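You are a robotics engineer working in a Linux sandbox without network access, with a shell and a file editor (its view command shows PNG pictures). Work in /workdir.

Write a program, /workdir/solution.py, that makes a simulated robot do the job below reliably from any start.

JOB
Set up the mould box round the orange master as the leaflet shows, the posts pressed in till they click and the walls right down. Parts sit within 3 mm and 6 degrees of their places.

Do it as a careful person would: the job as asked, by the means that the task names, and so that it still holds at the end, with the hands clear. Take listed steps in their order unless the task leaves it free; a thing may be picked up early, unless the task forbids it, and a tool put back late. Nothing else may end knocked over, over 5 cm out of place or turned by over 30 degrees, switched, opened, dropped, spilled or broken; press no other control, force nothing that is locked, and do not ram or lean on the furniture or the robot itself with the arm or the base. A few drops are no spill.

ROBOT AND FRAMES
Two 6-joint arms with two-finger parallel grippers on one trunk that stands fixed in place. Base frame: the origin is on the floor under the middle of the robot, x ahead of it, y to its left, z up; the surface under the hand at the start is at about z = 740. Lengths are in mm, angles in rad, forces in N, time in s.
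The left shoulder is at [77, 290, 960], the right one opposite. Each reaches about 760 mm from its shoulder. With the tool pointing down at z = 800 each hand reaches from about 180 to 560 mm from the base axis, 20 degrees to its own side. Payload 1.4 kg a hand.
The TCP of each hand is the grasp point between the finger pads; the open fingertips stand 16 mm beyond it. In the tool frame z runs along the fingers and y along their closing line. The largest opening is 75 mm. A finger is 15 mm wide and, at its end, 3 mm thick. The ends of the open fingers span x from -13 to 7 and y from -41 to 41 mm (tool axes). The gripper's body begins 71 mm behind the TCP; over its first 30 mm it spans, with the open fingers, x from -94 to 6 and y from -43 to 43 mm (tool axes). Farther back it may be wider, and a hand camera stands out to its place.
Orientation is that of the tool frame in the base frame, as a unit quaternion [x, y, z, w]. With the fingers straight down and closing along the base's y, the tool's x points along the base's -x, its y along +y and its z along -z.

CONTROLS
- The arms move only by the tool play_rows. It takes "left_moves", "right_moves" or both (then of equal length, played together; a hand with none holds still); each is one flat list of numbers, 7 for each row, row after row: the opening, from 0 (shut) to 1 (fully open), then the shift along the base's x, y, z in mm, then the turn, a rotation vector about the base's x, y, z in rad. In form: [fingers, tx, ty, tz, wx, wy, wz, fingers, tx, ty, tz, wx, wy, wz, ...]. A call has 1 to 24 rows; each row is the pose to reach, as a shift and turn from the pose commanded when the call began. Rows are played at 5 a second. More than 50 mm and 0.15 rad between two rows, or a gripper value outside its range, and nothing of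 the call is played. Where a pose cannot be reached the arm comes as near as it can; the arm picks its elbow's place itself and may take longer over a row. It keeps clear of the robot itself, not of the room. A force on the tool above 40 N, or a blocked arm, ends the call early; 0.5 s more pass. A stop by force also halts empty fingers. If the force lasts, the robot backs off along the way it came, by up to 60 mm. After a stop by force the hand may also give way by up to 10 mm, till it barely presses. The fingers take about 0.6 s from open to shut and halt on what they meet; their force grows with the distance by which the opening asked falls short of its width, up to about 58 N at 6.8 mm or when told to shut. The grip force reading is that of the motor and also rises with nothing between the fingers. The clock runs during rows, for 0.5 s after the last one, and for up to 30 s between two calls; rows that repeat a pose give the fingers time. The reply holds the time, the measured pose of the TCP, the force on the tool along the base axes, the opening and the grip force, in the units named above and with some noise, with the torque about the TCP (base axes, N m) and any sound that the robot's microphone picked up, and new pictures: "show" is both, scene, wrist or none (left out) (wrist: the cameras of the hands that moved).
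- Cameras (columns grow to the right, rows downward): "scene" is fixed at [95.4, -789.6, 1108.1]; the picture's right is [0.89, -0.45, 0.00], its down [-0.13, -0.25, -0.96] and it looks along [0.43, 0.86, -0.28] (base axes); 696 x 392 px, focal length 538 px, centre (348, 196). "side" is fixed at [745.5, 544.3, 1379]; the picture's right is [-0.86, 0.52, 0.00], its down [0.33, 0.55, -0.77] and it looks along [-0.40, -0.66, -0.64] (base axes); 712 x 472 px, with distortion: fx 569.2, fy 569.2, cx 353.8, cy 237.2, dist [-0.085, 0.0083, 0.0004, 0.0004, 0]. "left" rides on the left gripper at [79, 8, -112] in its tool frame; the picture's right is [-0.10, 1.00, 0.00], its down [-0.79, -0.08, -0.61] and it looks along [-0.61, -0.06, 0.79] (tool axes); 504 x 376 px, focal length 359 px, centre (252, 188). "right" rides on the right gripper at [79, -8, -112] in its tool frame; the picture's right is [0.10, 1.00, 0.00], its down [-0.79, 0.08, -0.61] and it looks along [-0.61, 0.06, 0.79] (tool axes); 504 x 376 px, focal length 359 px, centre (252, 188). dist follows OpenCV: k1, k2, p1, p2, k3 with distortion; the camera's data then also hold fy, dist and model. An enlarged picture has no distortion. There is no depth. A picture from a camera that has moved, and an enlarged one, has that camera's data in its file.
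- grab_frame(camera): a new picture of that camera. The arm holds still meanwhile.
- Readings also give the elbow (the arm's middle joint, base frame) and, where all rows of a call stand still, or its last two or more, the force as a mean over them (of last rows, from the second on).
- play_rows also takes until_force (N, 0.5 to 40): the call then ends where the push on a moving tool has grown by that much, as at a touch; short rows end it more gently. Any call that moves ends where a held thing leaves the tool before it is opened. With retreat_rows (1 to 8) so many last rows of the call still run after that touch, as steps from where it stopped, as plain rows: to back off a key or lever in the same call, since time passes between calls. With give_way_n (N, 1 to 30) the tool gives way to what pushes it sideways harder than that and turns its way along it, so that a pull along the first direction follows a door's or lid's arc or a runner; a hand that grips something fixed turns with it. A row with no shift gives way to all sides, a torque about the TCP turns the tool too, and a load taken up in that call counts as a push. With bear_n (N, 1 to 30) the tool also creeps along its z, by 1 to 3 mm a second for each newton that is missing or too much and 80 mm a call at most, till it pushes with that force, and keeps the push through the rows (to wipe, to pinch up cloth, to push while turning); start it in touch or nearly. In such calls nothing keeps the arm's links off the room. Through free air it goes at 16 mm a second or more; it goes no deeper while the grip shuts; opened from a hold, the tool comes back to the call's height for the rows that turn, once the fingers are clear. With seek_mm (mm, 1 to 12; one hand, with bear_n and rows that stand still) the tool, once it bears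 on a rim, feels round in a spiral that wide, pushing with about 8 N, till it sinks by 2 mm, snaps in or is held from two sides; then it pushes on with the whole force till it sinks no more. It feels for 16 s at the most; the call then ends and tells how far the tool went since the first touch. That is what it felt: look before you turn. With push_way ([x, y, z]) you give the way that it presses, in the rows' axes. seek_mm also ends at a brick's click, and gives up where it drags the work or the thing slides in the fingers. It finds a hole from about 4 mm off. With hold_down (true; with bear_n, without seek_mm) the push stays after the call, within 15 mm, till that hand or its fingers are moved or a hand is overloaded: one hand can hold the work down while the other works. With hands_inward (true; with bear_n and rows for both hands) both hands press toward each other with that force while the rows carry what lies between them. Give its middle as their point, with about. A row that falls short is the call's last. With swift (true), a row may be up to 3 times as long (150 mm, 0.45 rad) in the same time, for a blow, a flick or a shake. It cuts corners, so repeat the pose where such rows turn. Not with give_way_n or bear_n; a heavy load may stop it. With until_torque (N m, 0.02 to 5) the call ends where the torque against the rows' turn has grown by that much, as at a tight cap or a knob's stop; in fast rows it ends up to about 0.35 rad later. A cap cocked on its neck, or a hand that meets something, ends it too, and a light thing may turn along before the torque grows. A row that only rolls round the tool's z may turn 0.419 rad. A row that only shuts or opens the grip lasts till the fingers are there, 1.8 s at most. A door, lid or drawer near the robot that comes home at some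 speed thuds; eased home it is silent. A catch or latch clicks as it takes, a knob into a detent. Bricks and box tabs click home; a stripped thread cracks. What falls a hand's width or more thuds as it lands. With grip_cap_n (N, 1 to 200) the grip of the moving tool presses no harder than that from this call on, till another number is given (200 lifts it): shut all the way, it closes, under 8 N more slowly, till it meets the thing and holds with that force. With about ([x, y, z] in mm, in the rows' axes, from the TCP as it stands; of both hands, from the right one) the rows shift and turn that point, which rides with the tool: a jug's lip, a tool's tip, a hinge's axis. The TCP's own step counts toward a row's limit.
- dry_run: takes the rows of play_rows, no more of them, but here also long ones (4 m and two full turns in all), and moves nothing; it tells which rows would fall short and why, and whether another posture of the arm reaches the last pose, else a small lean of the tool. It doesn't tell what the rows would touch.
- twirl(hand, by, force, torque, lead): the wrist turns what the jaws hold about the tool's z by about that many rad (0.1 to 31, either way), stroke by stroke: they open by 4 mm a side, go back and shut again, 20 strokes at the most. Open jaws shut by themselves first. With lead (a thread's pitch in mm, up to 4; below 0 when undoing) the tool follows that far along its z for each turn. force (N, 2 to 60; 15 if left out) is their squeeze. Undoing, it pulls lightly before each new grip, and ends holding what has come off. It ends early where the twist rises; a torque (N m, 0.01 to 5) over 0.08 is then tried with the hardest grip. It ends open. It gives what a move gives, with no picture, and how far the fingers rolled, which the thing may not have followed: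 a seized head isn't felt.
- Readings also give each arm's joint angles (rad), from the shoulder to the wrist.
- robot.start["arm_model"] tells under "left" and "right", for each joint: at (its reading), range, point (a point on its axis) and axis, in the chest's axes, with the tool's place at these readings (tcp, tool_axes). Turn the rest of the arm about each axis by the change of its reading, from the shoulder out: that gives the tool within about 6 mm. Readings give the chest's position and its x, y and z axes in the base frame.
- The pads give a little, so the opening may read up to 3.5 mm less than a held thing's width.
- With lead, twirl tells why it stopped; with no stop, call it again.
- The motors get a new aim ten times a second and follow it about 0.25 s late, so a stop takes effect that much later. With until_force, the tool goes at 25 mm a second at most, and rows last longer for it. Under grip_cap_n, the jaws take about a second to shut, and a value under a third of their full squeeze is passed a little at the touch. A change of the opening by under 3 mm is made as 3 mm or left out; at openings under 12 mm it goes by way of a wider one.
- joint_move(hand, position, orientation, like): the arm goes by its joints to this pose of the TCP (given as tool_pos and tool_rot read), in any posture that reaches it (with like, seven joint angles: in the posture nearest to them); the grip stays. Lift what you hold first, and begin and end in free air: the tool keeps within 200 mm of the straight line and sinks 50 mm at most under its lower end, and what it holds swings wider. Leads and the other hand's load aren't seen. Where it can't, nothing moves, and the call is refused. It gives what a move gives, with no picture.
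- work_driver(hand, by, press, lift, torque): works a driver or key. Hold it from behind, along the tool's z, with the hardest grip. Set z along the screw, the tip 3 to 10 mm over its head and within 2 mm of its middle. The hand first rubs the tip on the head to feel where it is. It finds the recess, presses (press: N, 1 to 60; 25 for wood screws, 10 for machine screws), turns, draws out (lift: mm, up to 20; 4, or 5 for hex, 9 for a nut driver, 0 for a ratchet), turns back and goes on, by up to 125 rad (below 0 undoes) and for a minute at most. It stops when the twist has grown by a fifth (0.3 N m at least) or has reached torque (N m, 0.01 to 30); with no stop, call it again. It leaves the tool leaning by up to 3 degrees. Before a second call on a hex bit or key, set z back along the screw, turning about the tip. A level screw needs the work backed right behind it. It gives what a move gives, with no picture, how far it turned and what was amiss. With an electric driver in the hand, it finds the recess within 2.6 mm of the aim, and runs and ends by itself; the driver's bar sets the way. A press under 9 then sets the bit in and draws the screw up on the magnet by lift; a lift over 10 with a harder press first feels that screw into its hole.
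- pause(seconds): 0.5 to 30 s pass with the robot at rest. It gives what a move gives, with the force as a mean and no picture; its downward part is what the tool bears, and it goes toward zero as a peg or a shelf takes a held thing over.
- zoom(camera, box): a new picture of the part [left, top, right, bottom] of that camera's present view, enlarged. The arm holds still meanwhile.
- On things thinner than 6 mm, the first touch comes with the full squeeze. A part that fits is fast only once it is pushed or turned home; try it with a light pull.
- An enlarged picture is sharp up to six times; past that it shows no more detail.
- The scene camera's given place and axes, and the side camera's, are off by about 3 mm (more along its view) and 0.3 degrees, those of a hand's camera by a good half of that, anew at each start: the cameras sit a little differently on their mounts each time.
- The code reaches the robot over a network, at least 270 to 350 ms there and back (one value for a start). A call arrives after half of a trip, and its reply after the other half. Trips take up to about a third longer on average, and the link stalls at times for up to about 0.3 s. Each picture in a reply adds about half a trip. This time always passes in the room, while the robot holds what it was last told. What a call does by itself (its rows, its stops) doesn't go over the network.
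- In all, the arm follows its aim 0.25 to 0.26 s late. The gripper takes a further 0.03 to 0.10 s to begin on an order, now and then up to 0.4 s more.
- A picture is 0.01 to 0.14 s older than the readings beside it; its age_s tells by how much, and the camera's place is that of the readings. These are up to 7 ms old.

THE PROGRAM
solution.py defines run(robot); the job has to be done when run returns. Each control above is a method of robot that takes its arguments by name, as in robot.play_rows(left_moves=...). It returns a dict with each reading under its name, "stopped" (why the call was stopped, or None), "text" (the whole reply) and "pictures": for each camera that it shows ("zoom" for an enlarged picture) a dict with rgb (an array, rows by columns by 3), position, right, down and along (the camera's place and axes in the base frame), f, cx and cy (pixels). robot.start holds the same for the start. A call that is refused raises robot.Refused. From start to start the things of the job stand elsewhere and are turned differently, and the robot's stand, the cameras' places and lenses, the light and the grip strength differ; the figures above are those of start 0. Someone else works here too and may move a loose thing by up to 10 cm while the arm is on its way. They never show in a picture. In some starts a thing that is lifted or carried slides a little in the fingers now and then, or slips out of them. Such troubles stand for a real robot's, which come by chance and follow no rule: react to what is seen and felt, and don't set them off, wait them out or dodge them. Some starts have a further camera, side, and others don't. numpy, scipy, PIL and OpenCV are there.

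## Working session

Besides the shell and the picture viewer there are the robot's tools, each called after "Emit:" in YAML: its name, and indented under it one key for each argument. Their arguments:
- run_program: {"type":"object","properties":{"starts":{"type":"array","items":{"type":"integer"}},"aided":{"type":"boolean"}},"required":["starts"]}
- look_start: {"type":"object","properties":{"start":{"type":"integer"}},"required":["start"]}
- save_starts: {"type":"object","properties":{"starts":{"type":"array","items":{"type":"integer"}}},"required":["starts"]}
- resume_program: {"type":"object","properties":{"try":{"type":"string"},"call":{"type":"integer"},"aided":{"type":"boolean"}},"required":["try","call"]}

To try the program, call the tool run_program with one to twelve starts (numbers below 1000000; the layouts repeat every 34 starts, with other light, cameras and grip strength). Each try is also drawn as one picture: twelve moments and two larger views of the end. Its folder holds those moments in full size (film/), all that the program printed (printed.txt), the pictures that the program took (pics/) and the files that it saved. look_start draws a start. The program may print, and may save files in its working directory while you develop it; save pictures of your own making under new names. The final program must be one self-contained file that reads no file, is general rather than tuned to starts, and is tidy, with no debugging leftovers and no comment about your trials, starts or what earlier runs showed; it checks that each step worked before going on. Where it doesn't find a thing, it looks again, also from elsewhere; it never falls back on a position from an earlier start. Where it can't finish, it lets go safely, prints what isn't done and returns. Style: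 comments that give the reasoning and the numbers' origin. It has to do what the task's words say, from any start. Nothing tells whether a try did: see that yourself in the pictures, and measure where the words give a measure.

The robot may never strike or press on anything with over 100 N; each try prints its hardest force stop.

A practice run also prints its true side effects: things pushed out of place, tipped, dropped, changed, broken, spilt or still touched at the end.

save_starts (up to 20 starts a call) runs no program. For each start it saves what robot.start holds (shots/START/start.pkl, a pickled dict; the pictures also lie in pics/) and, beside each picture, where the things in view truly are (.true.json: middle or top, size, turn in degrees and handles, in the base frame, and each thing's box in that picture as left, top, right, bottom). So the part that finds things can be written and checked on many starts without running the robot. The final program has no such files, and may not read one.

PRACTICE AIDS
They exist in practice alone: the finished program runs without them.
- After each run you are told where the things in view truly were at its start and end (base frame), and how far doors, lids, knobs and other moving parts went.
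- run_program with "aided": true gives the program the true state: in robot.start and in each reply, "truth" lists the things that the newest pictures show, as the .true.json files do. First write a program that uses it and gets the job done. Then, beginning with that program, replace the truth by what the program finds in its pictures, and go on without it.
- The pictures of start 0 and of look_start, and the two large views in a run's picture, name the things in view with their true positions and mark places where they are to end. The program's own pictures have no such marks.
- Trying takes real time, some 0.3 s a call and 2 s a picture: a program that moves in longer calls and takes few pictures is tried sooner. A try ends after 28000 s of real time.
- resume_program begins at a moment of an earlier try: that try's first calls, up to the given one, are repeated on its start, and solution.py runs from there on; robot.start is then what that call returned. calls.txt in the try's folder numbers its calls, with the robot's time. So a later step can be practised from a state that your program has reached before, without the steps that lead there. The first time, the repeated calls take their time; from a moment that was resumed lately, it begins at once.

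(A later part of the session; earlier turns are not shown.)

```bash
cd /workdir && cat src/g_scene.py src/dev_log.py
```

```text
# ---------------------------------------------------------------- knowing where things are

COUNTS = {kind: len(places) for kind, places in STEPS}
# Places to look at, each a hand's picture apart: a first round, and a second one between them.
FIRST_LOOKS = [(x, y) for y, xs in ((130, (330, 490, 650)), (350, (650, 490, 330)), (-50, (330, 490, 650)), (-250, (650, 490, 330))) for x in xs]
SECOND_LOOKS = [(x, y) for y in (460, 240, 40, -150, -350) for x in (260, 410, 570, 720)]
FLOOR = np.array([(x, y, TABLE) for x in range(150, 720, 6) for y in range(-380, 550, 6)])


def flipped(T, middle):
    """A lying post looks much the same end for end, about its own middle or about that of its slotted part."""
    return nudged(T @ pose(None, middle * UP), np.zeros(3), np.pi * UP) @ pose(None, -middle * UP)


def levelled(kind, T):
    """The pose with its tilt taken out, if it is near one of the kind's ways to rest."""
    ups = [rest[2, :3] @ turn[:3, :3] for rest in kind.rests for turn in kind.turns]
    up = T[:3, :3] @ max(ups, key=lambda up: up @ T[2, :3])
    if up[2] < np.cos(8 * DEG):
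        return T
    return nudged(T @ pose(None, kind.middle), np.zeros(3), np.cross(up, UP)) @ pose(None, -kind.middle)


class Scene:
    """The arms' cameras, and what they have shown of the things on the table."""

    def __init__(self, robot):
        self.robot = robot
        self.arms = [Arm(robot, "left"), Arm(robot, "right")]
        self.things, self.plate, self.wood = [], None, np.zeros(len(FLOOR), bool)
        self.working, self.parked, self.watcher = self.arms[0], None, None

    def partner(self, arm):
        return self.arms[arm is self.arms[0]]

    def others(self, *some):
        return [thing for thing in self.things if thing not in some]

    def built(self):
        return [thing for thing in self.things if thing.place is not None]

    def height(self):
        """A height at which the hand clears everything; a post in its holder is the tallest loose thing."""
        resting = self.others(*[arm.held for arm in self.arms])
        return max([TABLE + 76] + [apply(thing.T, thing.kind.corners)[:, 2].max() for thing in resting]) + 28

    def park(self, arm):
        """Beside the robot and high up, out of the other arm's way."""
        side = np.sign(arm.true.origin[1])
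        if self.parked is not arm:
            arm.travel(pose(rot_z(0.5 * side) @ np.diag([-1.0, 1, -1]), [290, 440 * side, 960]), self.height())
        self.parked, self.watcher = arm, None

    def travel(self, arm, goal):
        self.park(self.partner(arm))
        self.working = arm
        arm.travel(goal, self.height())

    def post_watcher(self, arm, shape, T, tools):
        """Brings the idle arm's camera to where it sees a shape at T from another side than the working arm's does.

        It keeps 50 mm clear of the working arm, as that stands and at the given tool poses.
        """
        other, middle = self.partner(arm), apply(T, shape.points.mean(0))
        target, own = (middle + self.plate.middle) / 2, unit((middle - (tools[0] @ arm.mount)[:3, 3])[:2])
        poses = np.array([other.aimed(target, azimuth * DEG, slant, distance)
                          for azimuth in range(-135, 136, 15) for slant in (30, 43, 56) for distance in (330, 390, 450, 510)])
        q, margin = other.solve(poses)
        balls, radii = arm.body(np.vstack([arm.q, arm.solve(tools)[0]]))
        covers = [(hand_shape(round(arm.width)), tools[0], 3.0), *[(thing.kind.shape, thing.T, 0.0) for thing in self.built()]]
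        merits = np.zeros(len(poses))
        for i in np.flatnonzero((margin > 0.05) & (other.lowest(poses) > self.height())):
            other.lens.pose = poses[i] @ other.mount
            ray = middle - other.lens.pose[:3, 3]
            merits[i] = shown(other.lens, shape, T, covers) * (0.3 + abs(own[0] * ray[1] - own[1] * ray[0]) / np.linalg.norm(ray)) / np.linalg.norm(ray)
        for i in np.argsort(-merits)[:np.count_nonzero(merits)]:
            points, sizes = other.body(np.linspace(other.q, q[i], 4)[1:])
            if (np.linalg.norm(points[:, None] - balls, axis=2) - sizes[:, None] - radii).min() > 50:
                self.parked = None
                other.travel(poses[i], self.height())
                self.watcher = other
                return

    def turn_to(self, arm, target, *how):
        """Brings the arm's camera to bear on a point; tells whether the arm can do so."""
        goal = arm.facing(self.height() - 20, np.asarray(target, float), *how)
        if goal is not None:
            if not arm.held:
                arm.opening = 75.0
            self.travel(arm, goal)
        return goal is not None

    def nearer_arm(self, point):
        return min(self.arms, key=lambda arm: np.linalg.norm(arm.true.origin[:2] - point[:2]) - 120 * (arm is self.working))

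    def covers(self, view, *but):
        """What may hide something in this view; the margins allow for the doubt about its place."""
        return [(thing.kind.shape, thing.T, 1.0) for thing in self.others(*but)
                if view.inside(view.project(thing.middle), -view.f / 3)]

    def set_plate(self, T):
        self.plate.T = T
        for thing in self.built():
            thing.T = T @ thing.place

    # ------------------------------------------------------------ the arms' own errors

    def spot_plate(self, view, centre, radius):
        """The plate's pose in a wide picture whose camera may be some degrees off, or None."""
        fits = [fit([(view, [])], PLATE.shape, T, (20, 20, 12, 3, 3, 4), reach)
                for score, T in search(view, PLATE, centre, radius, 5.0, 3) if score > 0.3 for reach in (16, 8)]
        T, support = max(fits, key=lambda found: found[1], default=(None, 0))
        self.robot.note("spot", support, T)  #DEV
        return T if support > 0.45 else None

    def calibrate(self):
        """Sees the plate from seven postures of each arm and finds the joints' errors that make them agree."""
        for arm in self.arms:
            if not arm.find_mount(arm.view(self.robot.start["pictures"][arm.side])):
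                arm.grip(75.0)
                arm.find_mount(arm.picture())
        for _ in range(3):
            sightings, T = [], None
            for x, y in sorted(FIRST_LOOKS + SECOND_LOOKS + [(450, 0)], key=lambda at: np.hypot(at[0] - 450, at[1]))[:12]:
                arm = self.nearer_arm(np.array([x, y + 1]))
                if T is None and self.turn_to(arm, [x, y, TABLE], 400, 0, 15):
                    T = self.spot_plate(arm.picture(), np.array([x, y]), 220)
            if T is None:
                continue
            for arm in self.arms:
                for how in ((290, 0, 25, 0), (250, 35, 35, 15), (250, -35, 35, -15), (260, 0, 52, 0),
                            (250, 0, 15, 60), (250, 0, 15, -60), (330, 0, 35, 0)):
                    if self.turn_to(arm, [*T[:2, 3], TABLE + PLATE_TOP], *how):
                        view = arm.picture()
                        seen = self.spot_plate(view, T[:2, 3], 140)
                        if seen is not None:
                            sightings.append((arm, view.q, inv(view.pose) @ seen))
                            self.agree(sightings)
                            T = arm.true.forward(view.q) @ arm.mount @ sightings[-1][2]
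            if all(sum(arm is s[0] for s in sightings) >= 4 for arm in self.arms):
                T, misses = self.agree(sightings)
                print("cal", len(sightings), misses.max().round(1), [(a.true.offsets / DEG).round(1) for a in self.arms])  #DEV
                # The joints' play leaves about 1 mm; far more means that the plate was moved meanwhile.
                if np.sort(misses)[-2] < 4:
                    self.plate = Thing(PLATE, T)
                    self.things.append(self.plate)
                    return
        raise Trouble("the base plate wasn't found")

    def agree(self, sightings):
        """Sets the joints' offsets; gives the plate's pose and how far (mm) each sighting misses it."""
        def seen():
            return [arm.true.forward(q) @ arm.mount @ T for arm, q, T in sightings]

        def plate(x):
            return pose(rot_z(x[14] * DEG), [x[12], x[13], TABLE])

        def misses(x):
            for arm, offsets in zip(self.arms, x[:12].reshape(2, 6)):
                arm.true.set_offsets(offsets * DEG)
            # A turn counts as it would at 300 mm; the plate looks the same turned by half a turn.
            gaps = [np.r_[gap(plate(x), T @ PLATE.turns[int(T[:3, 0] @ plate(x)[:3, 0] < 0)])] for T in seen()]
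            return np.r_[(gaps * np.array([1, 1, 1, 300, 300, 300])).ravel(), x[:12] / np.tile([0.8, 0.6, 0.7, 2, 2, 2.5], 2)]

        last = seen()[-1]
        first = np.r_[np.zeros(12), last[:2, 3], np.arctan2(last[1, 0], last[0, 0]) / DEG]
        x = least_squares(misses, first, loss="soft_l1", max_nfev=40).x
        return plate(x), np.sqrt((misses(x)[:-12].reshape(-1, 6) ** 2).mean(1))

    # ------------------------------------------------------------ the parts

    def examine(self, arm, kind, T, but=(), either_way=True):
        """Fits a thing that may lie at T in an enlarged picture: its pose, and how well the edges bear it out (None if it is hidden)."""
        view = arm.zoom(apply(T, kind.corners))
        covers, spread = self.covers(view, *but), (5, 5, 2, 1.5, 1.5, 4)
        if shown(view, kind.shape, T, covers) < 0.2:
            return T, None
        starts = [T, flipped(T, 23.5), flipped(T, 28)] if kind is POST and abs(T[2, 2]) < 0.5 and either_way else [T]
        fits = [fit([(view, covers)], kind.shape, start, spread, reach) for start in starts for reach in (5, 2.5)]
        if 0.15 < max(support for _, support in fits) < 0.65:
            fits += [fit([(view, covers)], kind.shape, shifted(start, step * way), spread, 3)
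                     for start in starts[:2] for way in view.pose[:3, :2].T for step in (-4.5, 4.5)]
        self.robot.note("examine", arm.side, kind.name, T, fits, view.tool)  #DEV
        T, support = max(fits, key=lambda found: found[1])
        return levelled(kind, T), support

    def taken(self, kind, T, but=()):
        """Whether a known thing is where this one is supposed to be; holders do hold things."""
        middle = apply(T, kind.middle)
        return kind in COUNTS and any(np.linalg.norm(thing.middle - middle) < 18 if thing.kind is kind else
                                      thing.kind.shape.distance(apply(inv(thing.T), middle[None]))[0] < 0 for thing in self.others(*but))

    def missing(self, kind):
        return COUNTS[kind] - sum(thing.kind is kind for thing in self.things)

    def sighted(self, arm, view, kind, centre, radius, but=()):
        """What the arm's present view shows of a kind, besides the known things, as (merit, pose), best first."""
        found = []
        for score, T in search(view, kind, centre, radius, 2.8):
            reach = min(np.linalg.norm(apply(T, kind.middle) - other.true.origin) for other in self.arms)
            if score > 0.4 and reach < 760 and not self.taken(kind, T, but) and len(found) <= COUNTS.get(kind, 0):
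                T, support = self.examine(arm, kind, T, but)
                self.robot.note("cand", arm.side, kind.name, score, support or 0, T)  #DEV
                if support and support > 0.4:
                    found.append((score * support, T))
        return sorted(found, key=lambda entry: -entry[0])

    def confirm(self, arm, kind, T, but=()):
        """Looks from another side, where a picture or a shadow no longer fits. Gives the thing's pose, or None."""
        middle = apply(T, kind.middle)
        for turn in (40, -40, 0):
            if self.turn_to(arm, middle, 240, turn, 25):
                for merit, again in self.sighted(arm, arm.picture(), kind, middle, 16, but)[:1]:
                    self.robot.note("confirm", kind.name, merit, np.linalg.norm(apply(again, kind.middle) - middle), again)  #DEV
                    if merit > 0.28 and np.linalg.norm(apply(again, kind.middle) - middle) < 10:
                        return again
                if turn < 0:
                    break
        return None

    def survey(self, looks, holders):
        """Looks at places in turn for the missing parts; notes what looks like holders, and where bare wood shows."""
        for x, y, turn in looks:
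            wanted, arm = [kind for kind in COUNTS if self.missing(kind)], self.arms[0] if y > 20 else self.arms[1]
            if (wanted or turn == 0) and self.turn_to(arm, [x, y, TABLE], 340, turn, 5):
                view, centre = arm.picture(), np.array([x, y])
                pixels = view.project(FLOOR)
                self.wood |= view.inside(pixels) & (sample(view.clear(), pixels) > 0.5) & (np.abs(sample(view.tints(), pixels)) < [0.08, 0.15, 0.6]).all(1)
                for kind in holders:
                    for score, T in search(view, kind, centre, 300, 4.0, 3):
                        T, support = fit([(view, [])], kind.shape, T, (5, 5, 1, 0.7, 0.7, 5), 5)
                        holders[kind].append((score * support, T))
                found = [(*entry, kind) for kind in wanted for entry in self.sighted(arm, view, kind, centre, 260)]
                for _, T, kind in sorted(found, key=lambda entry: -entry[0]):
                    T = self.confirm(arm, kind, T) if self.missing(kind) and not self.taken(kind, T) else None
                    if T is not None and not self.taken(kind, T):
                        self.things.append(Thing(kind, T))

    def bare(self, spot, radius):
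        """Whether nothing unknown lies round a spot of the table."""
        return self.wood[np.hypot(*(FLOOR - spot)[:, :2].T) < radius].mean() > 0.92

    def find_holder(self, kind, candidates):
        """Wood on wood is easily mistaken, so the likeliest places of a holder are looked at from close by."""
        strangers = np.array([[*thing.middle[:2], TABLE + 10] for thing in self.things if thing.kind is not (POST if kind is POST_HOLDER else FUNNEL)])
        candidates = [(merit, T) for merit, T in candidates if kind.bulk.distance(apply(inv(T), strangers)).min() > 0]
        likeliest = [candidates[i][1] for i in apart(np.array([T[:2, 3] for _, T in candidates]), np.array([merit for merit, _ in candidates]), 4)]
        for T in likeliest:
            if self.turn_to(self.nearer_arm(T[:3, 3]), T[:3, 3], 260, 30, 10):
                for merit, found in self.sighted(self.working, self.working.picture(), kind, T[:3, 3], 16)[:1]:
                    self.robot.note("confirm", kind.name, merit, 0, found)  #DEV
                    if merit > 0.3:
                        return [Thing(kind, found)]
        return [Thing(kind, T) for T in likeliest[:1]]

    def find_all(self):
        """Finds the loose parts anew, and the holders, which only have to be kept clear of."""
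        rack = [thing for thing in self.things if thing.kind is WALL_HOLDER]
        self.things, holders = [self.plate, *self.built(), *[arm.held for arm in self.arms if arm.held]], {POST_HOLDER: [], FUNNEL_HOLDER: []}
        self.wood[:] = False
        self.survey([(x, y, 0) for x, y in FIRST_LOOKS] + [(x, y, 20) for x, y in SECOND_LOOKS], holders)
        # The four walls stand in a row in their holder.
        walls = [thing for thing in self.others(*self.built()) if thing.kind in (WHITE, BLUE) and not thing.lying]
        if len(walls) == 4 and not rack:
            yaw = np.angle(sum((wall.T[0, 0] + 1j * wall.T[1, 0]) ** 2 for wall in walls)) / 2
            rack = [Thing(WALL_HOLDER, pose(rot_z(yaw), [*np.mean([wall.middle for wall in walls], 0)[:2], TABLE]))]
        self.things += rack
        for kind, candidates in holders.items():
            self.things += self.find_holder(kind, candidates)
        for thing in self.things:
            self.wood |= thing.kind.bulk.distance(apply(inv(thing.T), FLOOR + 10 * UP)) < 12
        self.robot.note("things", [(t.kind.name, t.T) for t in self.things])  #DEV

# ---------------------------------------------------------------- development only
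import pickle, hashlib, time as _time, traceback, signal, threading, os, sys
WALL_LIMIT = globals().get("WALL_LIMIT", 600)
CPU_GAP_LIMIT = 90
def _strip(r):
    out = dict(r)
    out["pictures"] = {c: dict(p, rgb=hashlib.md5(np.ascontiguousarray(p["rgb"]).tobytes()).hexdigest()) for c, p in (r.get("pictures") or {}).items()}
    return out
class Watchdog(BaseException):
    pass
class Logged:
    def __init__(self, robot):
        self.r = robot; self.start = robot.start; self.Refused = robot.Refused
        self.log = [("start", {}, _strip(robot.start))]
        self.notes = []; self.t0 = _time.time(); self.cpu = _time.process_time(); self.wait = {}
    def note(self, *a):
        self.notes.append((len(self.log) - 1,) + a)
    def __getattr__(self, name):
        f = getattr(self.r, name)
        def call(**kw):
            t = _time.time()
            if t - self.t0 > WALL_LIMIT: raise Watchdog("wall limit")
            try:
                r = f(**kw)
            except self.Refused as e:
                self.log.append((name, kw, {"refused": str(e)})); raise
            finally:
                self.cpu = _time.process_time()
            w = self.wait.setdefault(name, [0, 0.0]); w[0] += 1; w[1] = round(w[1] + _time.time() - t, 1)
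            self.log.append((name, kw, _strip(r)))
            return r
        return call
    def save(self):
        pickle.dump({"log": self.log, "notes": self.notes}, open("log.pkl", "wb"))
_run = run
def run(robot):
    global LOG
    L = LOG = Logged(robot)
    t0 = _time.process_time()
    done = threading.Event(); main = threading.main_thread().ident
    def guard():
        while not done.wait(5):
            if _time.process_time() - L.cpu > CPU_GAP_LIMIT or _time.time() - L.t0 > WALL_LIMIT + 90:
                print("WATCHDOG"); traceback.print_stack(sys._current_frames()[main], file=sys.stdout); L.save(); sys.stdout.flush(); os._exit(1)
    threading.Thread(target=guard, daemon=True).start()
    try:
        _run(L)
    except Watchdog as e:
        print("WATCHDOG", e)
    finally:
        done.set(); L.save()
        print("cpu %.0f s, wall %.0f s, %d calls" % (_time.process_time() - t0, _time.time() - L.t0, len(L.log) - 1), L.wait)
```

```bash
cd /workdir && cat src/h_job.py
```

```text
# ---------------------------------------------------------------- the job

def like_turn(kind, T, near):
    """Of the poses that look the same as T, the one nearest to another."""
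    if kind.round:
        return nudged(pose(near[:3, :3], T[:3, 3]), np.zeros(3), np.cross(near[:3, 2], T[:3, 2]))
    return max(T @ kind.turns, key=lambda U: (U[:3, :3] * near[:3, :3]).sum())


def farthest(kind, A, B):
    """How far (mm) the corner that moves most goes from one pose to the other."""
    return np.linalg.norm(apply(A, kind.corners) - apply(like_turn(kind, B, A), kind.corners), axis=1).max()


def between_pads(change):
    """Of a change of pose in the tool's axes, the part that flat pads allow: a slide along them and a turn in their plane."""
    pad = np.array([0, 0, 8.0])
    R = rot(rotvec(change[:3, :3]) * [0, 1, 0])
    return pose(R, apply(change, pad) * [1, 0, 1] - R @ pad)


class Job(Scene):

    # ------------------------------------------------------------ measuring

    def assembly(self, *but):
        shape = Shape()
        for thing in [self.plate, *self.built()]:
            if thing not in but:
                shape.join(thing.kind.shape, inv(self.plate.T) @ thing.T)
        return shape

    def hindrances(self, view, *but):
        """What may hide something in this view, the hands and what they hold included."""
        hands = [(hand_shape(round(arm.width + 1)), arm.tool, 3.0) for arm in self.arms if np.linalg.norm((arm.tool - view.tool)[:3, 3]) > 50]
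        held = [(arm.held.kind.shape, arm.part, 2.0) for arm in self.arms if arm.held and arm.held not in but]
        return self.covers(view, *but, *[arm.held for arm in self.arms]) + hands + held

    def see_plate(self, view, reach, *but):
        """The pose of the plate, with what is built on it, as this view has it; None if it isn't about where it was."""
        shape, last = self.assembly(*but), self.plate.T
        covers = self.hindrances(view, self.plate, *[thing for thing in self.built() if thing not in but])
        spread = (reach, reach, 3, 0.7, 0.7, 1.5)
        T, support = best_fit([(view, covers)], shape, last, [], spread, reach)
        if support < 0.5:
            turned = [last @ pose(rot_z(a * DEG)) for a in (-2, 0, 2)]
            T, support = best_fit([(view, covers)], shape, last, sweep(view, shape, turned, lattice(reach + 4, reach + 4, 4), covers), spread, reach)
        self.robot.note("plate", view.side, support, self.plate.T, T, view.tool, [(t.kind.name, t.place) for t in self.built() if t not in but])  #DEV
        return T if support > 0.38 else None

    def find_plate(self):
        """Faces the plate with an empty hand; someone may have moved it by up to 10 cm."""
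        for arm, turn in product([self.watcher or self.working, self.partner(self.watcher or self.working)], (0, 35, -35)):
            if not arm.held and self.turn_to(arm, self.plate.middle, 300, turn, 20):
                view = arm.picture()
                T = self.see_plate(view, 8)
                if T is None:
                    T = self.spot_plate(view, self.plate.middle, 150)
                if T is not None:
                    return self.set_plate(like_turn(PLATE, pose(rot_z(np.arctan2(T[1, 0], T[0, 0])), [*T[:2, 3], TABLE]), self.plate.T))
        raise Trouble("the base plate isn't seen")

    def see_held(self, arm, views, loose=True):
        """Measures how the part sits between the fingers; while it is hidden, the last measure stands."""
        kind, axes = arm.held.kind, arm.tool[:3, :3]
        seen = [(view, self.hindrances(view, arm.held)) for view in views]
        seen = [(view, covers) for view, covers in seen if shown(view, kind.shape, arm.part, covers) > 0.2]
        if seen:
            T, support = best_fit(seen, kind.shape, arm.part, [], (2, 1, 2, 1, 2, 1), 3, axes)
            if loose and (support < 0.55 or farthest(kind, arm.part, T) > 2.5):
                # It may have slid along the pads and turned between them.
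                turned = [arm.tool @ between_pads(pose(rot([0, a * DEG, 0]))) @ arm.in_hand for a in range(-40, 41, 4)]
                others = [U for view, covers in seen for U in sweep(view, kind.shape, turned, lattice(16, 0, 20) @ axes.T, covers)]
                T, support = best_fit(seen, kind.shape, arm.part, others, (2, 1, 2, 1, 3, 1), 3, axes)
            self.robot.note("held", arm.side, kind.name, support, arm.in_hand, inv(arm.tool) @ T, arm.tool)  #DEV
            if support > 0.35:
                arm.in_hand = inv(arm.tool) @ T

    def measure(self, arm, thing, reach=4, loose=True):
        """Brings a part, held or just let go, and the plate up to date, as the working arm's readings have them.

        A hand's camera judges distance badly, and sees a wall only edge-on; so the idle arm's camera watches from
        the side. Gives how well the pictures bear out the part (None if it is hidden).
        """
        views = [arm.picture()]
        if self.watcher:
            views.append(self.watcher.zoom(np.vstack([apply(self.plate.T, PLATE.corners), apply(arm.part if arm.held else thing.T, thing.kind.corners)])))
        plates = [self.see_plate(view, r, thing) for view, r in zip(views, (reach, 7))]
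        if all(T is None for T in plates):
            raise Moved("the plate isn't where it was")
        if plates[0] is not None:
            self.set_plate(plates[0])
        if plates[-1] is None:
            views = views[:1]
        elif len(views) > 1:
            views[1].move(self.plate.T @ inv(plates[1]))
        if arm.held:
            self.see_held(arm, views, loose)
        # Last, all is fitted together: the plate, the part, and the place of the second camera.
        T, shape, sights = arm.part if arm.held else thing.T, self.assembly(thing), []
        for i, view in enumerate(views):
            covers = self.hindrances(view, thing)
            if shown(view, thing.kind.shape, T, covers) > 0.2:
                sights.append((view, thing.kind.shape, T, covers, [1, 2][:i + 1]))
        showing = len(sights)
        sights += [(view, shape, self.plate.T, self.hindrances(view, self.plate, *[other for other in self.built() if other is not thing]), [0, 2][:i + 1])
                   for i, view in enumerate(views) if plates[i] is not None]
        spread = (1.5, 0.7, 1.5, 1, 1.5, 1) if arm.held else (1, 1, 3, 1, 1, 1)
        (plate, part, _), supports = fit_together(sights, [doubt(self.plate.middle, (3, 3, 2, 0.4, 0.4, 1)), doubt(apply(T, thing.kind.middle), spread, arm.tool[:3, :3]),
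                                                           doubt(self.plate.middle, (3, 3, 3, 0.3, 0.3, 0.3))], 2.5 if arm.held else 4)
        self.set_plate(plate @ self.plate.T)
        if arm.held:
            arm.in_hand = inv(arm.tool) @ part @ T
        else:
            thing.T = part @ T
        self.robot.note("joint", thing.kind.name, supports, showing, T, part @ T, self.plate.T, [(v.side, v.pose) for v in views], _, [(t.kind.name, t.place) for t in self.built() if t is not thing])  #DEV
        return supports[:showing].max() if showing else None

    def offset(self, arm, place, q=None):
        """How far the held part's tip and its axes are off a place on the plate (base axes; mm, rad)."""
        tip = pose(None, arm.held.kind.tip)
        return np.r_[gap(self.plate.T @ place @ tip, arm.true.forward(arm.q if q is None else q) @ arm.in_hand @ tip)]

    def tool_at(self, arm, place, height):
        return shifted(self.plate.T @ place, height * UP) @ inv(arm.in_hand)

    # ------------------------------------------------------------ taking a part

    def face(self, arm, tool, points, share):
        """Goes above a tool pose if that shows a share of the points; else to where the camera faces them."""
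        above = arm.true.forward(arm.lifted(arm.solve(tool)[0], self.height() - 15))
        if arm.sees(above[None], points)[0] >= share:
            self.travel(arm, above)
        elif not self.turn_to(arm, points.mean(0), 240, 0, 15):
            raise Trouble("the %s arm's camera can't be brought there" % arm.side)

    def come_down(self, arm, goal):
        """Straight down onto a tool pose, by way of the travelling height if the hand isn't above it."""
        shift, turn = gap(arm.tool, goal)
        if np.hypot(*shift[:2]) > 15 or np.linalg.norm(turn) > 12 * DEG or not arm.aim_known:
            self.travel(arm, goal)
        else:
            over = shifted(goal, -min(shift[2] / 2, 0) * UP)
            arm.follow(np.vstack([arm.line(arm.tool, over), arm.line(over, goal)]), 15)

    def land(self, arm, goal):
        """The last stretch to a tool pose, with the fingertips to 2 mm: half the play that they have in a tight spot."""
        def errors(q):
            shift, turn = gap(arm.true.forward(q) @ pose(None, [0, 0, 12]), goal @ pose(None, [0, 0, 12]))
            return np.r_[shift / 2.0, turn / (2.5 * DEG)]
        arm.straight(goal, 12)
        arm.settle(errors, 4)

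    def grasp(self, move):
        arm, thing, kind = move.arm, move.thing, move.thing.kind
        planned, grip = thing.T, inv(thing.T) @ move.tool
        arm.opening = 75.0
        self.face(arm, move.tool, apply(thing.T, kind.corners), 0.9)
        if thing.place is not None:
            self.measure(arm, thing, 8)
        else:
            found = self.sighted(arm, arm.picture(), kind, thing.middle, 22, [thing])
            T = found[0][1] if found else self.confirm(arm, kind, thing.T, [thing])
            if T is None:
                raise Moved("the %s isn't where it was" % kind.name)
            thing.T = like_turn(kind, T, thing.T)
        shift, turn = gap(planned @ grip, thing.T @ grip)
        self.robot.note("take", arm.side, kind.name, planned, thing.T, grip, move.opening)  #DEV
        if np.linalg.norm(shift) > 12 or np.linalg.norm(turn) > 10 * DEG:
            raise Trouble("the %s lies otherwise than it did" % kind.name)
        arm.opening = move.opening
        self.come_down(arm, shifted(thing.T @ grip, 30 * UP))
        T, support = self.examine(arm, kind, thing.T, [thing], False)
        self.robot.note("near", "%.2f" % (support or 0), gap(thing.T, T)[0])  #DEV
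        if support is not None and (support < 0.35 or farthest(kind, thing.T, T) > 12):
            raise Trouble("the %s isn't under the hand" % kind.name)
        T = like_turn(kind, T, thing.T)
        self.land(arm, T @ grip)
        self.robot.note("landed", gap(arm.tool, T @ grip))  #DEV
        arm.grip(0.0)
        self.robot.note("gripped", arm.width, gap(arm.tool, T @ grip))  #DEV
        # The pads give, so the opening reads up to 3.5 mm less than the part's width.
        if not max(move.width - 4, 2) < arm.width < move.width + 2:
            raise Trouble("the %s wasn't gripped" % kind.name)
        arm.in_hand = between_pads(inv(arm.tool) @ T @ grip) @ inv(move.settled)
        arm.held, arm.snapped, thing.place = thing, False, None

    # ------------------------------------------------------------ setting it down

    def turn_costs(self, arm, goal, on_plate):
        """For each like turn of a goal for the held part: how awkward it is, and the opening to let go with."""
        kind = arm.held.kind
        rise, sight = (kind.entry + HOVER, landmarks(self.plate)) if on_plate else (LIFT, None)
        return tool_costs(arm, goal @ kind.turns @ inv(arm.in_hand), round(arm.width), self.others(arm.held), rise, sight)

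    def best_turn(self, arm, goal, on_plate, begun=None):
        """The like turn of a goal for the held part that suits the arm best, and the opening to let go with."""
        kind, (costs, openings) = arm.held.kind, self.turn_costs(arm, goal, on_plate)
        if np.isinf(costs.min()):
            raise Trouble("the %s can't be set there as it is held" % kind.name)
        # A turn that has been begun with is kept as long as it can be.
        costs -= [100 * np.array_equal(turn, begun) for turn in kind.turns]
        return kind.turns[costs.argmin()], openings[costs.argmin()]

    def lower(self, arm, place, height, force):
        """Straight toward a height above the place, and on till the part bears down with this force."""
        arm.follow(arm.line(arm.tool, self.tool_at(arm, place, height)), 6, arm.leaning(apply(arm.part, arm.held.kind.tip), force))
        self.robot.note("press", force, self.offset(arm, place), "")  #DEV

    def line_up(self, arm, place):
        """Hovers where sinking by the shoulder alone will take the part's tip into its lead-in."""
        kind = arm.held.kind
        # A third of what the lead-ins take in, or less.
        limits = np.array([0.8, 0.8, 4, 1.5 * DEG, 1.5 * DEG, (20 if kind.round else 1.5 if kind is POST else 0.8) * DEG])

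        def errors(q):
            height = self.offset(arm, place, q)[2] - kind.entry
            at_entry = self.offset(arm, place, arm.sunk(q, apply(arm.in_hand, kind.tip), height))
            at_entry[2] = height - HOVER
            return at_entry / limits

        for attempt in range(5):
            if attempt == 0 or np.abs(errors(arm.q)).max() > 6:
                q = arm.solve(self.tool_at(arm, place, kind.entry))[0][0]
                self.come_down(arm, arm.true.forward(arm.sunk(q, apply(arm.in_hand, kind.tip), -HOVER)))
            else:
                arm.settle(errors, 5)
            self.watch(arm, place)
            self.measure(arm, arm.held)
            self.robot.note("hover", errors(arm.q))  #DEV
            if np.abs(errors(arm.q)).max() < 1.4:
                break

    def watch(self, arm, place):
        if not self.watcher:
            self.post_watcher(arm, arm.held.kind.shape, shifted(self.plate.T @ place, arm.held.kind.entry * UP),
                              np.array([self.tool_at(arm, place, height) for height in (arm.held.kind.entry, 0)]))

    def enter(self, arm, place, aside):
        """Tries to bring the held part a little way into its place, aiming `aside` of it; tells whether it went in."""
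        kind, aim = arm.held.kind, place @ pose(None, [*aside, 0])
        wall = kind in (WHITE, BLUE)
        if wall:
            # A wall has but 0.5 mm of play lengthwise. So the corner nearer the shoulder goes 7 mm ahead, in the middle
            # of its 5 mm deep slot, and is then drawn to the slot's back, which brings the other corner over its own.
            end = kind.corners[:, 0].max() * np.sign((self.plate.T @ place)[:3, 0] @ (arm.true.origin - self.plate.middle))
            aim, drawn = (aim @ pose(rot([0, 3.5 / end, 0]), [x * np.sign(end), 0, 3.5]) for x in (-1.8, 2.5))
        self.line_up(arm, aim)
        arm.sink(apply(arm.in_hand, kind.tip), self.offset(arm, aim)[2] - kind.entry + (5 if wall else 7))
        self.robot.note("sunk0", self.offset(arm, aim))  #DEV
        if wall:
            self.lower(arm, drawn, kind.entry - 12, 0)
        self.lower(arm, place, max(kind.entry - (18 if wall else 10), 0), 2)
        self.measure(arm, arm.held)
        self.robot.note("sunk", self.offset(arm, place))  #DEV
        return self.offset(arm, place)[2] < kind.inside and np.linalg.norm(self.offset(arm, place)[3:5]) < 5 * DEG

    def seat(self, arm, place):
        """Takes an entered part right down; tells whether it is there."""
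        if arm.held.kind is POST:
            # A post clicks at 12 to 20 N. If the robot ends the push first, it may still have clicked.
            with suppress(Trouble):
                for force in (12, 16, 20, 24, 28):
                    if not arm.snapped:
                        self.lower(arm, place, 0, force)
            return arm.snapped
        for force in (3, 6, 9):
            # Step by step, so that a part that sticks isn't leant on.
            for height in np.arange(self.offset(arm, place)[2] - 20, 0, -20):
                self.lower(arm, place, height, 0)
                if self.offset(arm, place)[2] > height + 10:
                    return False
            self.lower(arm, place, 0, force)
            self.measure(arm, arm.held, loose=False)
            self.robot.note("pressed", self.offset(arm, place), arm.snapped)  #DEV
            if self.offset(arm, place)[2] < 1.5:
                return True
        return False

    def release(self, arm, opening):
        arm.relax()
        thing, arm.held.T, arm.held = arm.held, arm.part, None
        arm.grip(opening)
        arm.straight(arm.true.forward(arm.lifted(arm.q, apply(thing.T, thing.kind.corners)[:, 2].max() + 8)), 12)

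    def lay_down(self, arm, goal):
        thing = arm.held
        turn, opening = self.best_turn(arm, goal, False)
        self.travel(arm, shifted(goal @ turn @ inv(arm.in_hand), 25 * UP))
        self.see_held(arm, [arm.picture()])
        self.land(arm, shifted(goal @ turn @ inv(arm.in_hand), 6 * UP))
        arm.sink(apply(arm.in_hand, thing.kind.middle), 10)
        self.release(arm, opening)
        thing.T = levelled(thing.kind, thing.T)

    def leave(self, arm, place, opening):
        """Lets go of a part that is built in, and looks whether it stays in its place and is right down."""
        thing, kind = arm.held, arm.held.kind
        thing.place = shifted(place, max(self.offset(arm, place)[2], 0) * UP)
        self.release(arm, opening)
        arm.grip(75.0)
        thing.T = self.plate.T @ thing.place
        support = self.measure(arm, thing)
        off = gap(self.plate.T @ place, like_turn(kind, thing.T, self.plate.T @ place))[0]
        self.robot.note("placed", thing.kind.name, support or 0, gap(self.plate.T @ place, like_turn(kind, thing.T, self.plate.T @ place)))  #DEV
        if support is not None and (support < 0.3 or np.hypot(*off[:2]) > 3):
            thing.place = None
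            raise Moved("the %s didn't stay in its place" % kind.name)
        thing.home = arm.snapped if kind is POST else off[2] < 2
        thing.place = place if thing.home else shifted(place, off[2] * UP)
        thing.T = self.plate.T @ thing.place

    def build_in(self, arm, place):
        """Carries the held part to a place on the plate and builds it in."""
        kind = arm.held.kind
        turn, opening = self.best_turn(arm, self.plate.T @ place, True)
        self.travel(arm, arm.true.forward(arm.lifted(arm.solve(self.tool_at(arm, place @ turn, kind.entry + HOVER + 10))[0], self.height() - 10)))
        self.watch(arm, place @ turn)
        self.measure(arm, arm.held, 8)
        # Where the pictures mislead, they do so alike each time: later tries aim a little aside.
        for aside in ((0, 0), (0, 0), (1.7, 0), (-1.7, 0), (0, 1.7), (0, -1.7)):
            turn, opening = self.best_turn(arm, self.plate.T @ place, True, turn)
            # A post that is held aslant would turn in the fingers before it clicks: it is left loose, to be taken anew.
            if self.enter(arm, place @ turn, aside) and (kind is POST and abs(arm.in_hand[2, 2]) < 0.78 or self.seat(arm, place @ turn)):
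                return self.leave(arm, place @ turn, opening)
            arm.rise(kind.entry + HOVER - self.offset(arm, place @ turn)[2], 8)
        arm.shunned.append(self.tool_at(arm, place @ turn, 0))
        arm.held.failures += 1
        raise Trouble("the %s didn't go in" % kind.name)

    # ------------------------------------------------------------ the steps

    def todo(self):
        """The kind of part that the leaflet's next step takes, and its free places; None when all are done."""
        for kind, places in STEPS:
            done = [thing for thing in self.built() if thing.kind is kind and thing.home]
            free = [place for place in places if not any(np.allclose(place[:2, 3], thing.place[:2, 3]) for thing in done)]
            if free:
                return kind, free
        return None

    def step(self, kind, places):
        """Takes a part of this kind and brings it to one of the places, or a stage nearer."""
        if self.missing(kind):
            raise Moved("a %s is missing" % kind.name)
        parts = [thing for thing in self.things if thing.kind is kind and not thing.home]
        parts = [thing for thing in parts if thing.place is not None] or parts
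        move = next_move(self.arms, self.things, parts, self.plate, places, self.bare)
        if move is None:
            raise Moved("no way was found to move a %s" % kind.name)
        self.robot.note("move", kind.name, move.arm.side, move.cost, move.hold, move.place)  #DEV
        arm, old_place = move.arm, move.thing.place
        try:
            self.grasp(move)
        except Trouble:
            arm.shunned.append(move.tool)
            raise
        if old_place is not None and move.place is not None and np.allclose(old_place[:2, 3], move.place[:2, 3]):
            self.measure(arm, arm.held, loose=False)
            place = inv(self.plate.T) @ like_turn(kind, self.plate.T @ move.place, arm.part)
            if self.seat(arm, place):
                return self.leave(arm, place, move.opening)
        arm.rise(LIFT + kind.entry * (old_place is not None), 8)
        if move.place is None:
            self.lay_down(arm, move.goal)
        else:
            self.build_in(arm, move.place)

    def carry_on(self, arm, places):
        """Plans anew for a part that is still in the hand: to a free place, or else down onto the table."""
        kind, others = arm.held.kind, self.others(arm.held)
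        costs = [self.turn_costs(arm, self.plate.T @ place, True)[0].min() for place in places]
        if min(costs) < AWKWARD and arm.held.failures < 2:
            return self.build_in(arm, places[np.argmin(costs)])
        for poses, onward in stopovers(self.arms, others, kind, self.plate, np.array(places), self.bare):
            totals = onward + [self.turn_costs(arm, T, False)[0].min() for T in poses]
            if np.isfinite(totals.min()):
                arm.held.failures = 0
                return self.lay_down(arm, poses[totals.argmin()])
        self.build_in(arm, places[np.argmin(costs)])

    def recover(self, trouble):
        """Gets the hands clear after something went wrong, and looks again at what may have changed."""
        for arm in (self.working, self.partner(self.working)):
            if arm.held and arm.width < 2:
                trouble, arm.held = Moved("the %s slipped out" % arm.held.kind.name), None
            if not arm.held and arm.lowest(arm.tool[None])[0] < self.height():
                arm.grip(min(max(arm.opening, arm.width + 8), 75))
            arm.straight(arm.true.forward(arm.lifted(arm.q, self.height())), 12)
        if isinstance(trouble, Moved):
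            self.find_plate()
            self.find_all()

    def work(self):
        """Does the leaflet's steps, and gives up after a dozen mishaps."""
        self.calibrate()
        self.find_all()
        trouble, mishaps = None, 0
        for _ in range(80):
            try:
                if trouble:
                    self.recover(trouble)
                    trouble = None
                if self.todo() is None:
                    return
                if self.working.held:
                    self.carry_on(self.working, self.todo()[1])
                else:
                    self.step(*self.todo())
            except Trouble as error:
                print("TROUBLE", type(error).__name__, str(error)[:110], len(self.robot.log))  #DEV
                self.robot.note("trouble", str(error))  #DEV
                trouble, mishaps = trouble if isinstance(trouble, Moved) else error, mishaps + 1
                if mishaps > MISHAPS:
                    raise
```

View /workdir/start0/pics/000_side.png

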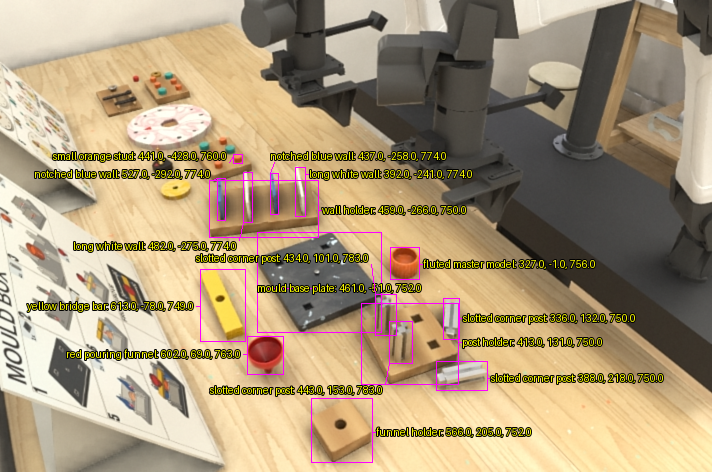

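```bash
cd /workdir; ls; ls runs | tail -20; cat ed.py nl.py t25.py
```

```text
__pycache__
build.sh
cal0.pkl
cals.pkl
data.py
dev.py
ed.py
exp1.py
exp2.py
exp3.py
exp4.py
exp5.py
exp6.py
exp7.py
exp8.py
exp9.py
exp_base.py
feas.py
feas2.py
h_job_v1.py
m1.py
m2.py
m3.py
m4.py
m5.py
m6.py
m7.py
m8.py
maps.py
mont.py
nl.py
ov.py
pics
plate_par.pkl
plate_sg.pkl
q.py
runs
search.pkl
shots
sight.pkl
solution.py
src
src_v2
st.py
start0
t1.py
t10.py
t11.py
t12.py
t13.py
t14.py
t15.py
t16.py
t17.py
t18.py
t19.py
t2.py
t20.py
t21.py
t22.py
t23.py
t24.py
t25.py
t3.py
t4.py
t5.py
t6.py
t7.py
t8.py
t9.py
truth.py
014_start76
014_start77
014_start78
014_start79
015_start69
015_start70
015_start75
015_start76
016_start80
016_start81
016_start82
016_start83
016_start84
016_start85
016_start86
016_start87
016_start88
016_start89
016_start90
016_start91
def sub(f,a,b,n=1):
    f='/workdir/src/'+f; s=open(f).read(); assert s.count(a)>=1,(f,a); open(f,'w').write(s.replace(a,b) if n==0 else s.replace(a,b,n))
def cut(f,a,b,new):
    """replace from the start of a up to the start of b"""
    f='/workdir/src/'+f; s=open(f).read(); i=s.index(a); j=s.index(b,i+1) if b else len(s); open(f,'w').write(s[:i]+new+s[j:])
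import sys,pickle,numpy as np
from scipy.spatial.transform import Rotation
np.set_printoptions(precision=1,suppress=True,linewidth=220)
def g(A,B): return np.r_[B[:3,3]-A[:3,3],np.degrees(Rotation.from_matrix(B[:3,:3]@A[:3,:3].T).as_rotvec())]
def d6(v): v=np.array(np.r_[v],float); v[3:]=np.degrees(v[3:]); return v
MID={'post':23.5,'master':16,'white wall':26,'blue wall':26,'bridge':9,'funnel':23}
def terr(D,i,held,P,tool):
    tr=D['log'][i][2].get('truth')
    if not tr or not held: return ()
    T=tool@held[1]; m=T[:3,3]+T[:3,2]*MID[held[0]]
    pl=[t for t in tr if 'base plate' in t['name']]; pa=[t for t in tr if held[0] in t['name'] and 'holder' not in t['name']]
    if not pl or not pa: return ()
    pa=min(pa,key=lambda t:np.linalg.norm(t['centre']-m))
    e=(m-P[:3,3]-[0,0,12])-(np.array(pa['centre'])-pl[0]['centre'])
    R=T[:3,:3] if held[0] in('white wall','blue wall','bridge') else np.eye(3)
    return ('ERR',e@R)
def jerr(D,i,name,T,P):
    """estimate - truth of the part relative to the plate"""
    tr=None
    for j in (i,i-1):
        tr=D['log'][j][2].get('truth')
        if tr and any('base plate' in t['name'] for t in tr) and any(name in t['name'] for t in tr): break
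    if not tr: return ()
    m=T[:3,3]+T[:3,2]*MID[name]
    pl=[t for t in tr if 'base plate' in t['name']]; pa=[t for t in tr if name in t['name'] and 'holder' not in t['name']]
    if not pl or not pa: return ()
    pa=min(pa,key=lambda t:np.linalg.norm(t['centre']-m))
    e=(m-P[:3,3]-[0,0,12])-(np.array(pa['centre'])-pl[0]['centre'])
    R=T[:3,:3] if name in('white wall','blue wall','bridge') else np.eye(3)
    return ('ERR',e@R)
def show(d,lo=0,hi=10**9,only=None,skip=('spot','examine','cand','confirm','holders','things','nudge')):
    D=pickle.load(open(d+'/log.pkl','rb'))
    held=None
    for n in D['notes']:
        i,k=n[:2]; a=n[2:]
        if k=='held': held=(a[1],a[4] if a[2]>0.4 else a[3])
        if k=='move' or k=='placed': held=None
        if not lo<=i<=hi or (k not in only if only else k in skip): continue
        if k=='plate': a=(a[0][0],'%.2f'%a[1],g(a[2],a[3]))
        elif k=='joint': a=(a[0],np.array2string(a[1],precision=2),a[2],g(a[3],a[4]))+jerr(D,i,a[0],a[4],a[5])
        elif k=='held': a=(a[1],'%.2f'%a[2],g(a[3],a[4]))
        elif k=='take': a=(a[0],a[1],g(a[2],a[3]),a[5])
        elif k=='move': a=(a[0],a[1],'%.1f'%a[2],'tilt %.0f'%np.degrees(np.arccos(-a[3][2,2])),None if a[4] is None else a[4][:2,3])
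        elif k in('landed',): a=(d6(a[0]),)
        elif k=='gripped': a=(a[0],d6(a[1]))
        elif k in('sunk0','sunk','pressed','off'): a=(d6(a[0]),)+a[1:]
        elif k=='press':
            r=D['log'][i][2]; sd='left' if 'left_moves' in D['log'][i][1] else 'right'
            a=(a[0],d6(a[1]),r[sd+'_wrist_force'],[l for l in r['text'].split('\n') if 'heard' in l])
        elif k=='placed': a=(a[0],'%.2f'%a[1],d6(a[2]))
        elif k=='cand': a=(a[1],'%.2f %.2f'%a[2:4],a[4][:3,3])
        elif k=='confirm': a=(a[0],'%.2f %.1f'%a[1:3],a[3][:3,3])
        print(i,k,*a)
    return D
if __name__=='__main__':
    a=sys.argv[1:]; show(a[0],*[int(x) for x in a[1:3]],only=a[3].split(',') if len(a)>3 else None)
import pickle,glob,os,sys,numpy as np
from nl import g
for d in sorted(glob.glob(sys.argv[1])):
    if not os.path.exists(d+'/log.pkl'): continue
    D=pickle.load(open(d+'/log.pkl','rb')); k=0; ev=[]
    for n in D['notes']:
        if n[1]=='move': cur=n[2]; tilt=np.degrees(np.arccos(-n[5][2,2]))
        if n[1]=='gripped': k+=1; i0=n[0]
        if n[1]=='held':
            e=g(n[5],n[6])
            if np.linalg.norm(e[:3])>6 or np.linalg.norm(e[3:])>6: ev.append('#%d %s t%.0f +%d slide %s %.0fdeg'%(k,cur,tilt,n[0]-i0,e[:3].round(0),np.linalg.norm(e[3:])))
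        if n[1]=='trouble' and 'held thing' in n[2]: ev.append('#%d %s t%.0f +%d OUT'%(k,cur,tilt,n[0]-i0))
        elif n[1]=='trouble' and ("isn't" in n[2] or 'otherwise' in n[2]): ev.append('#%d %s'%(k,n[2]))
    print(d[5:],k,' | '.join(ev))
```

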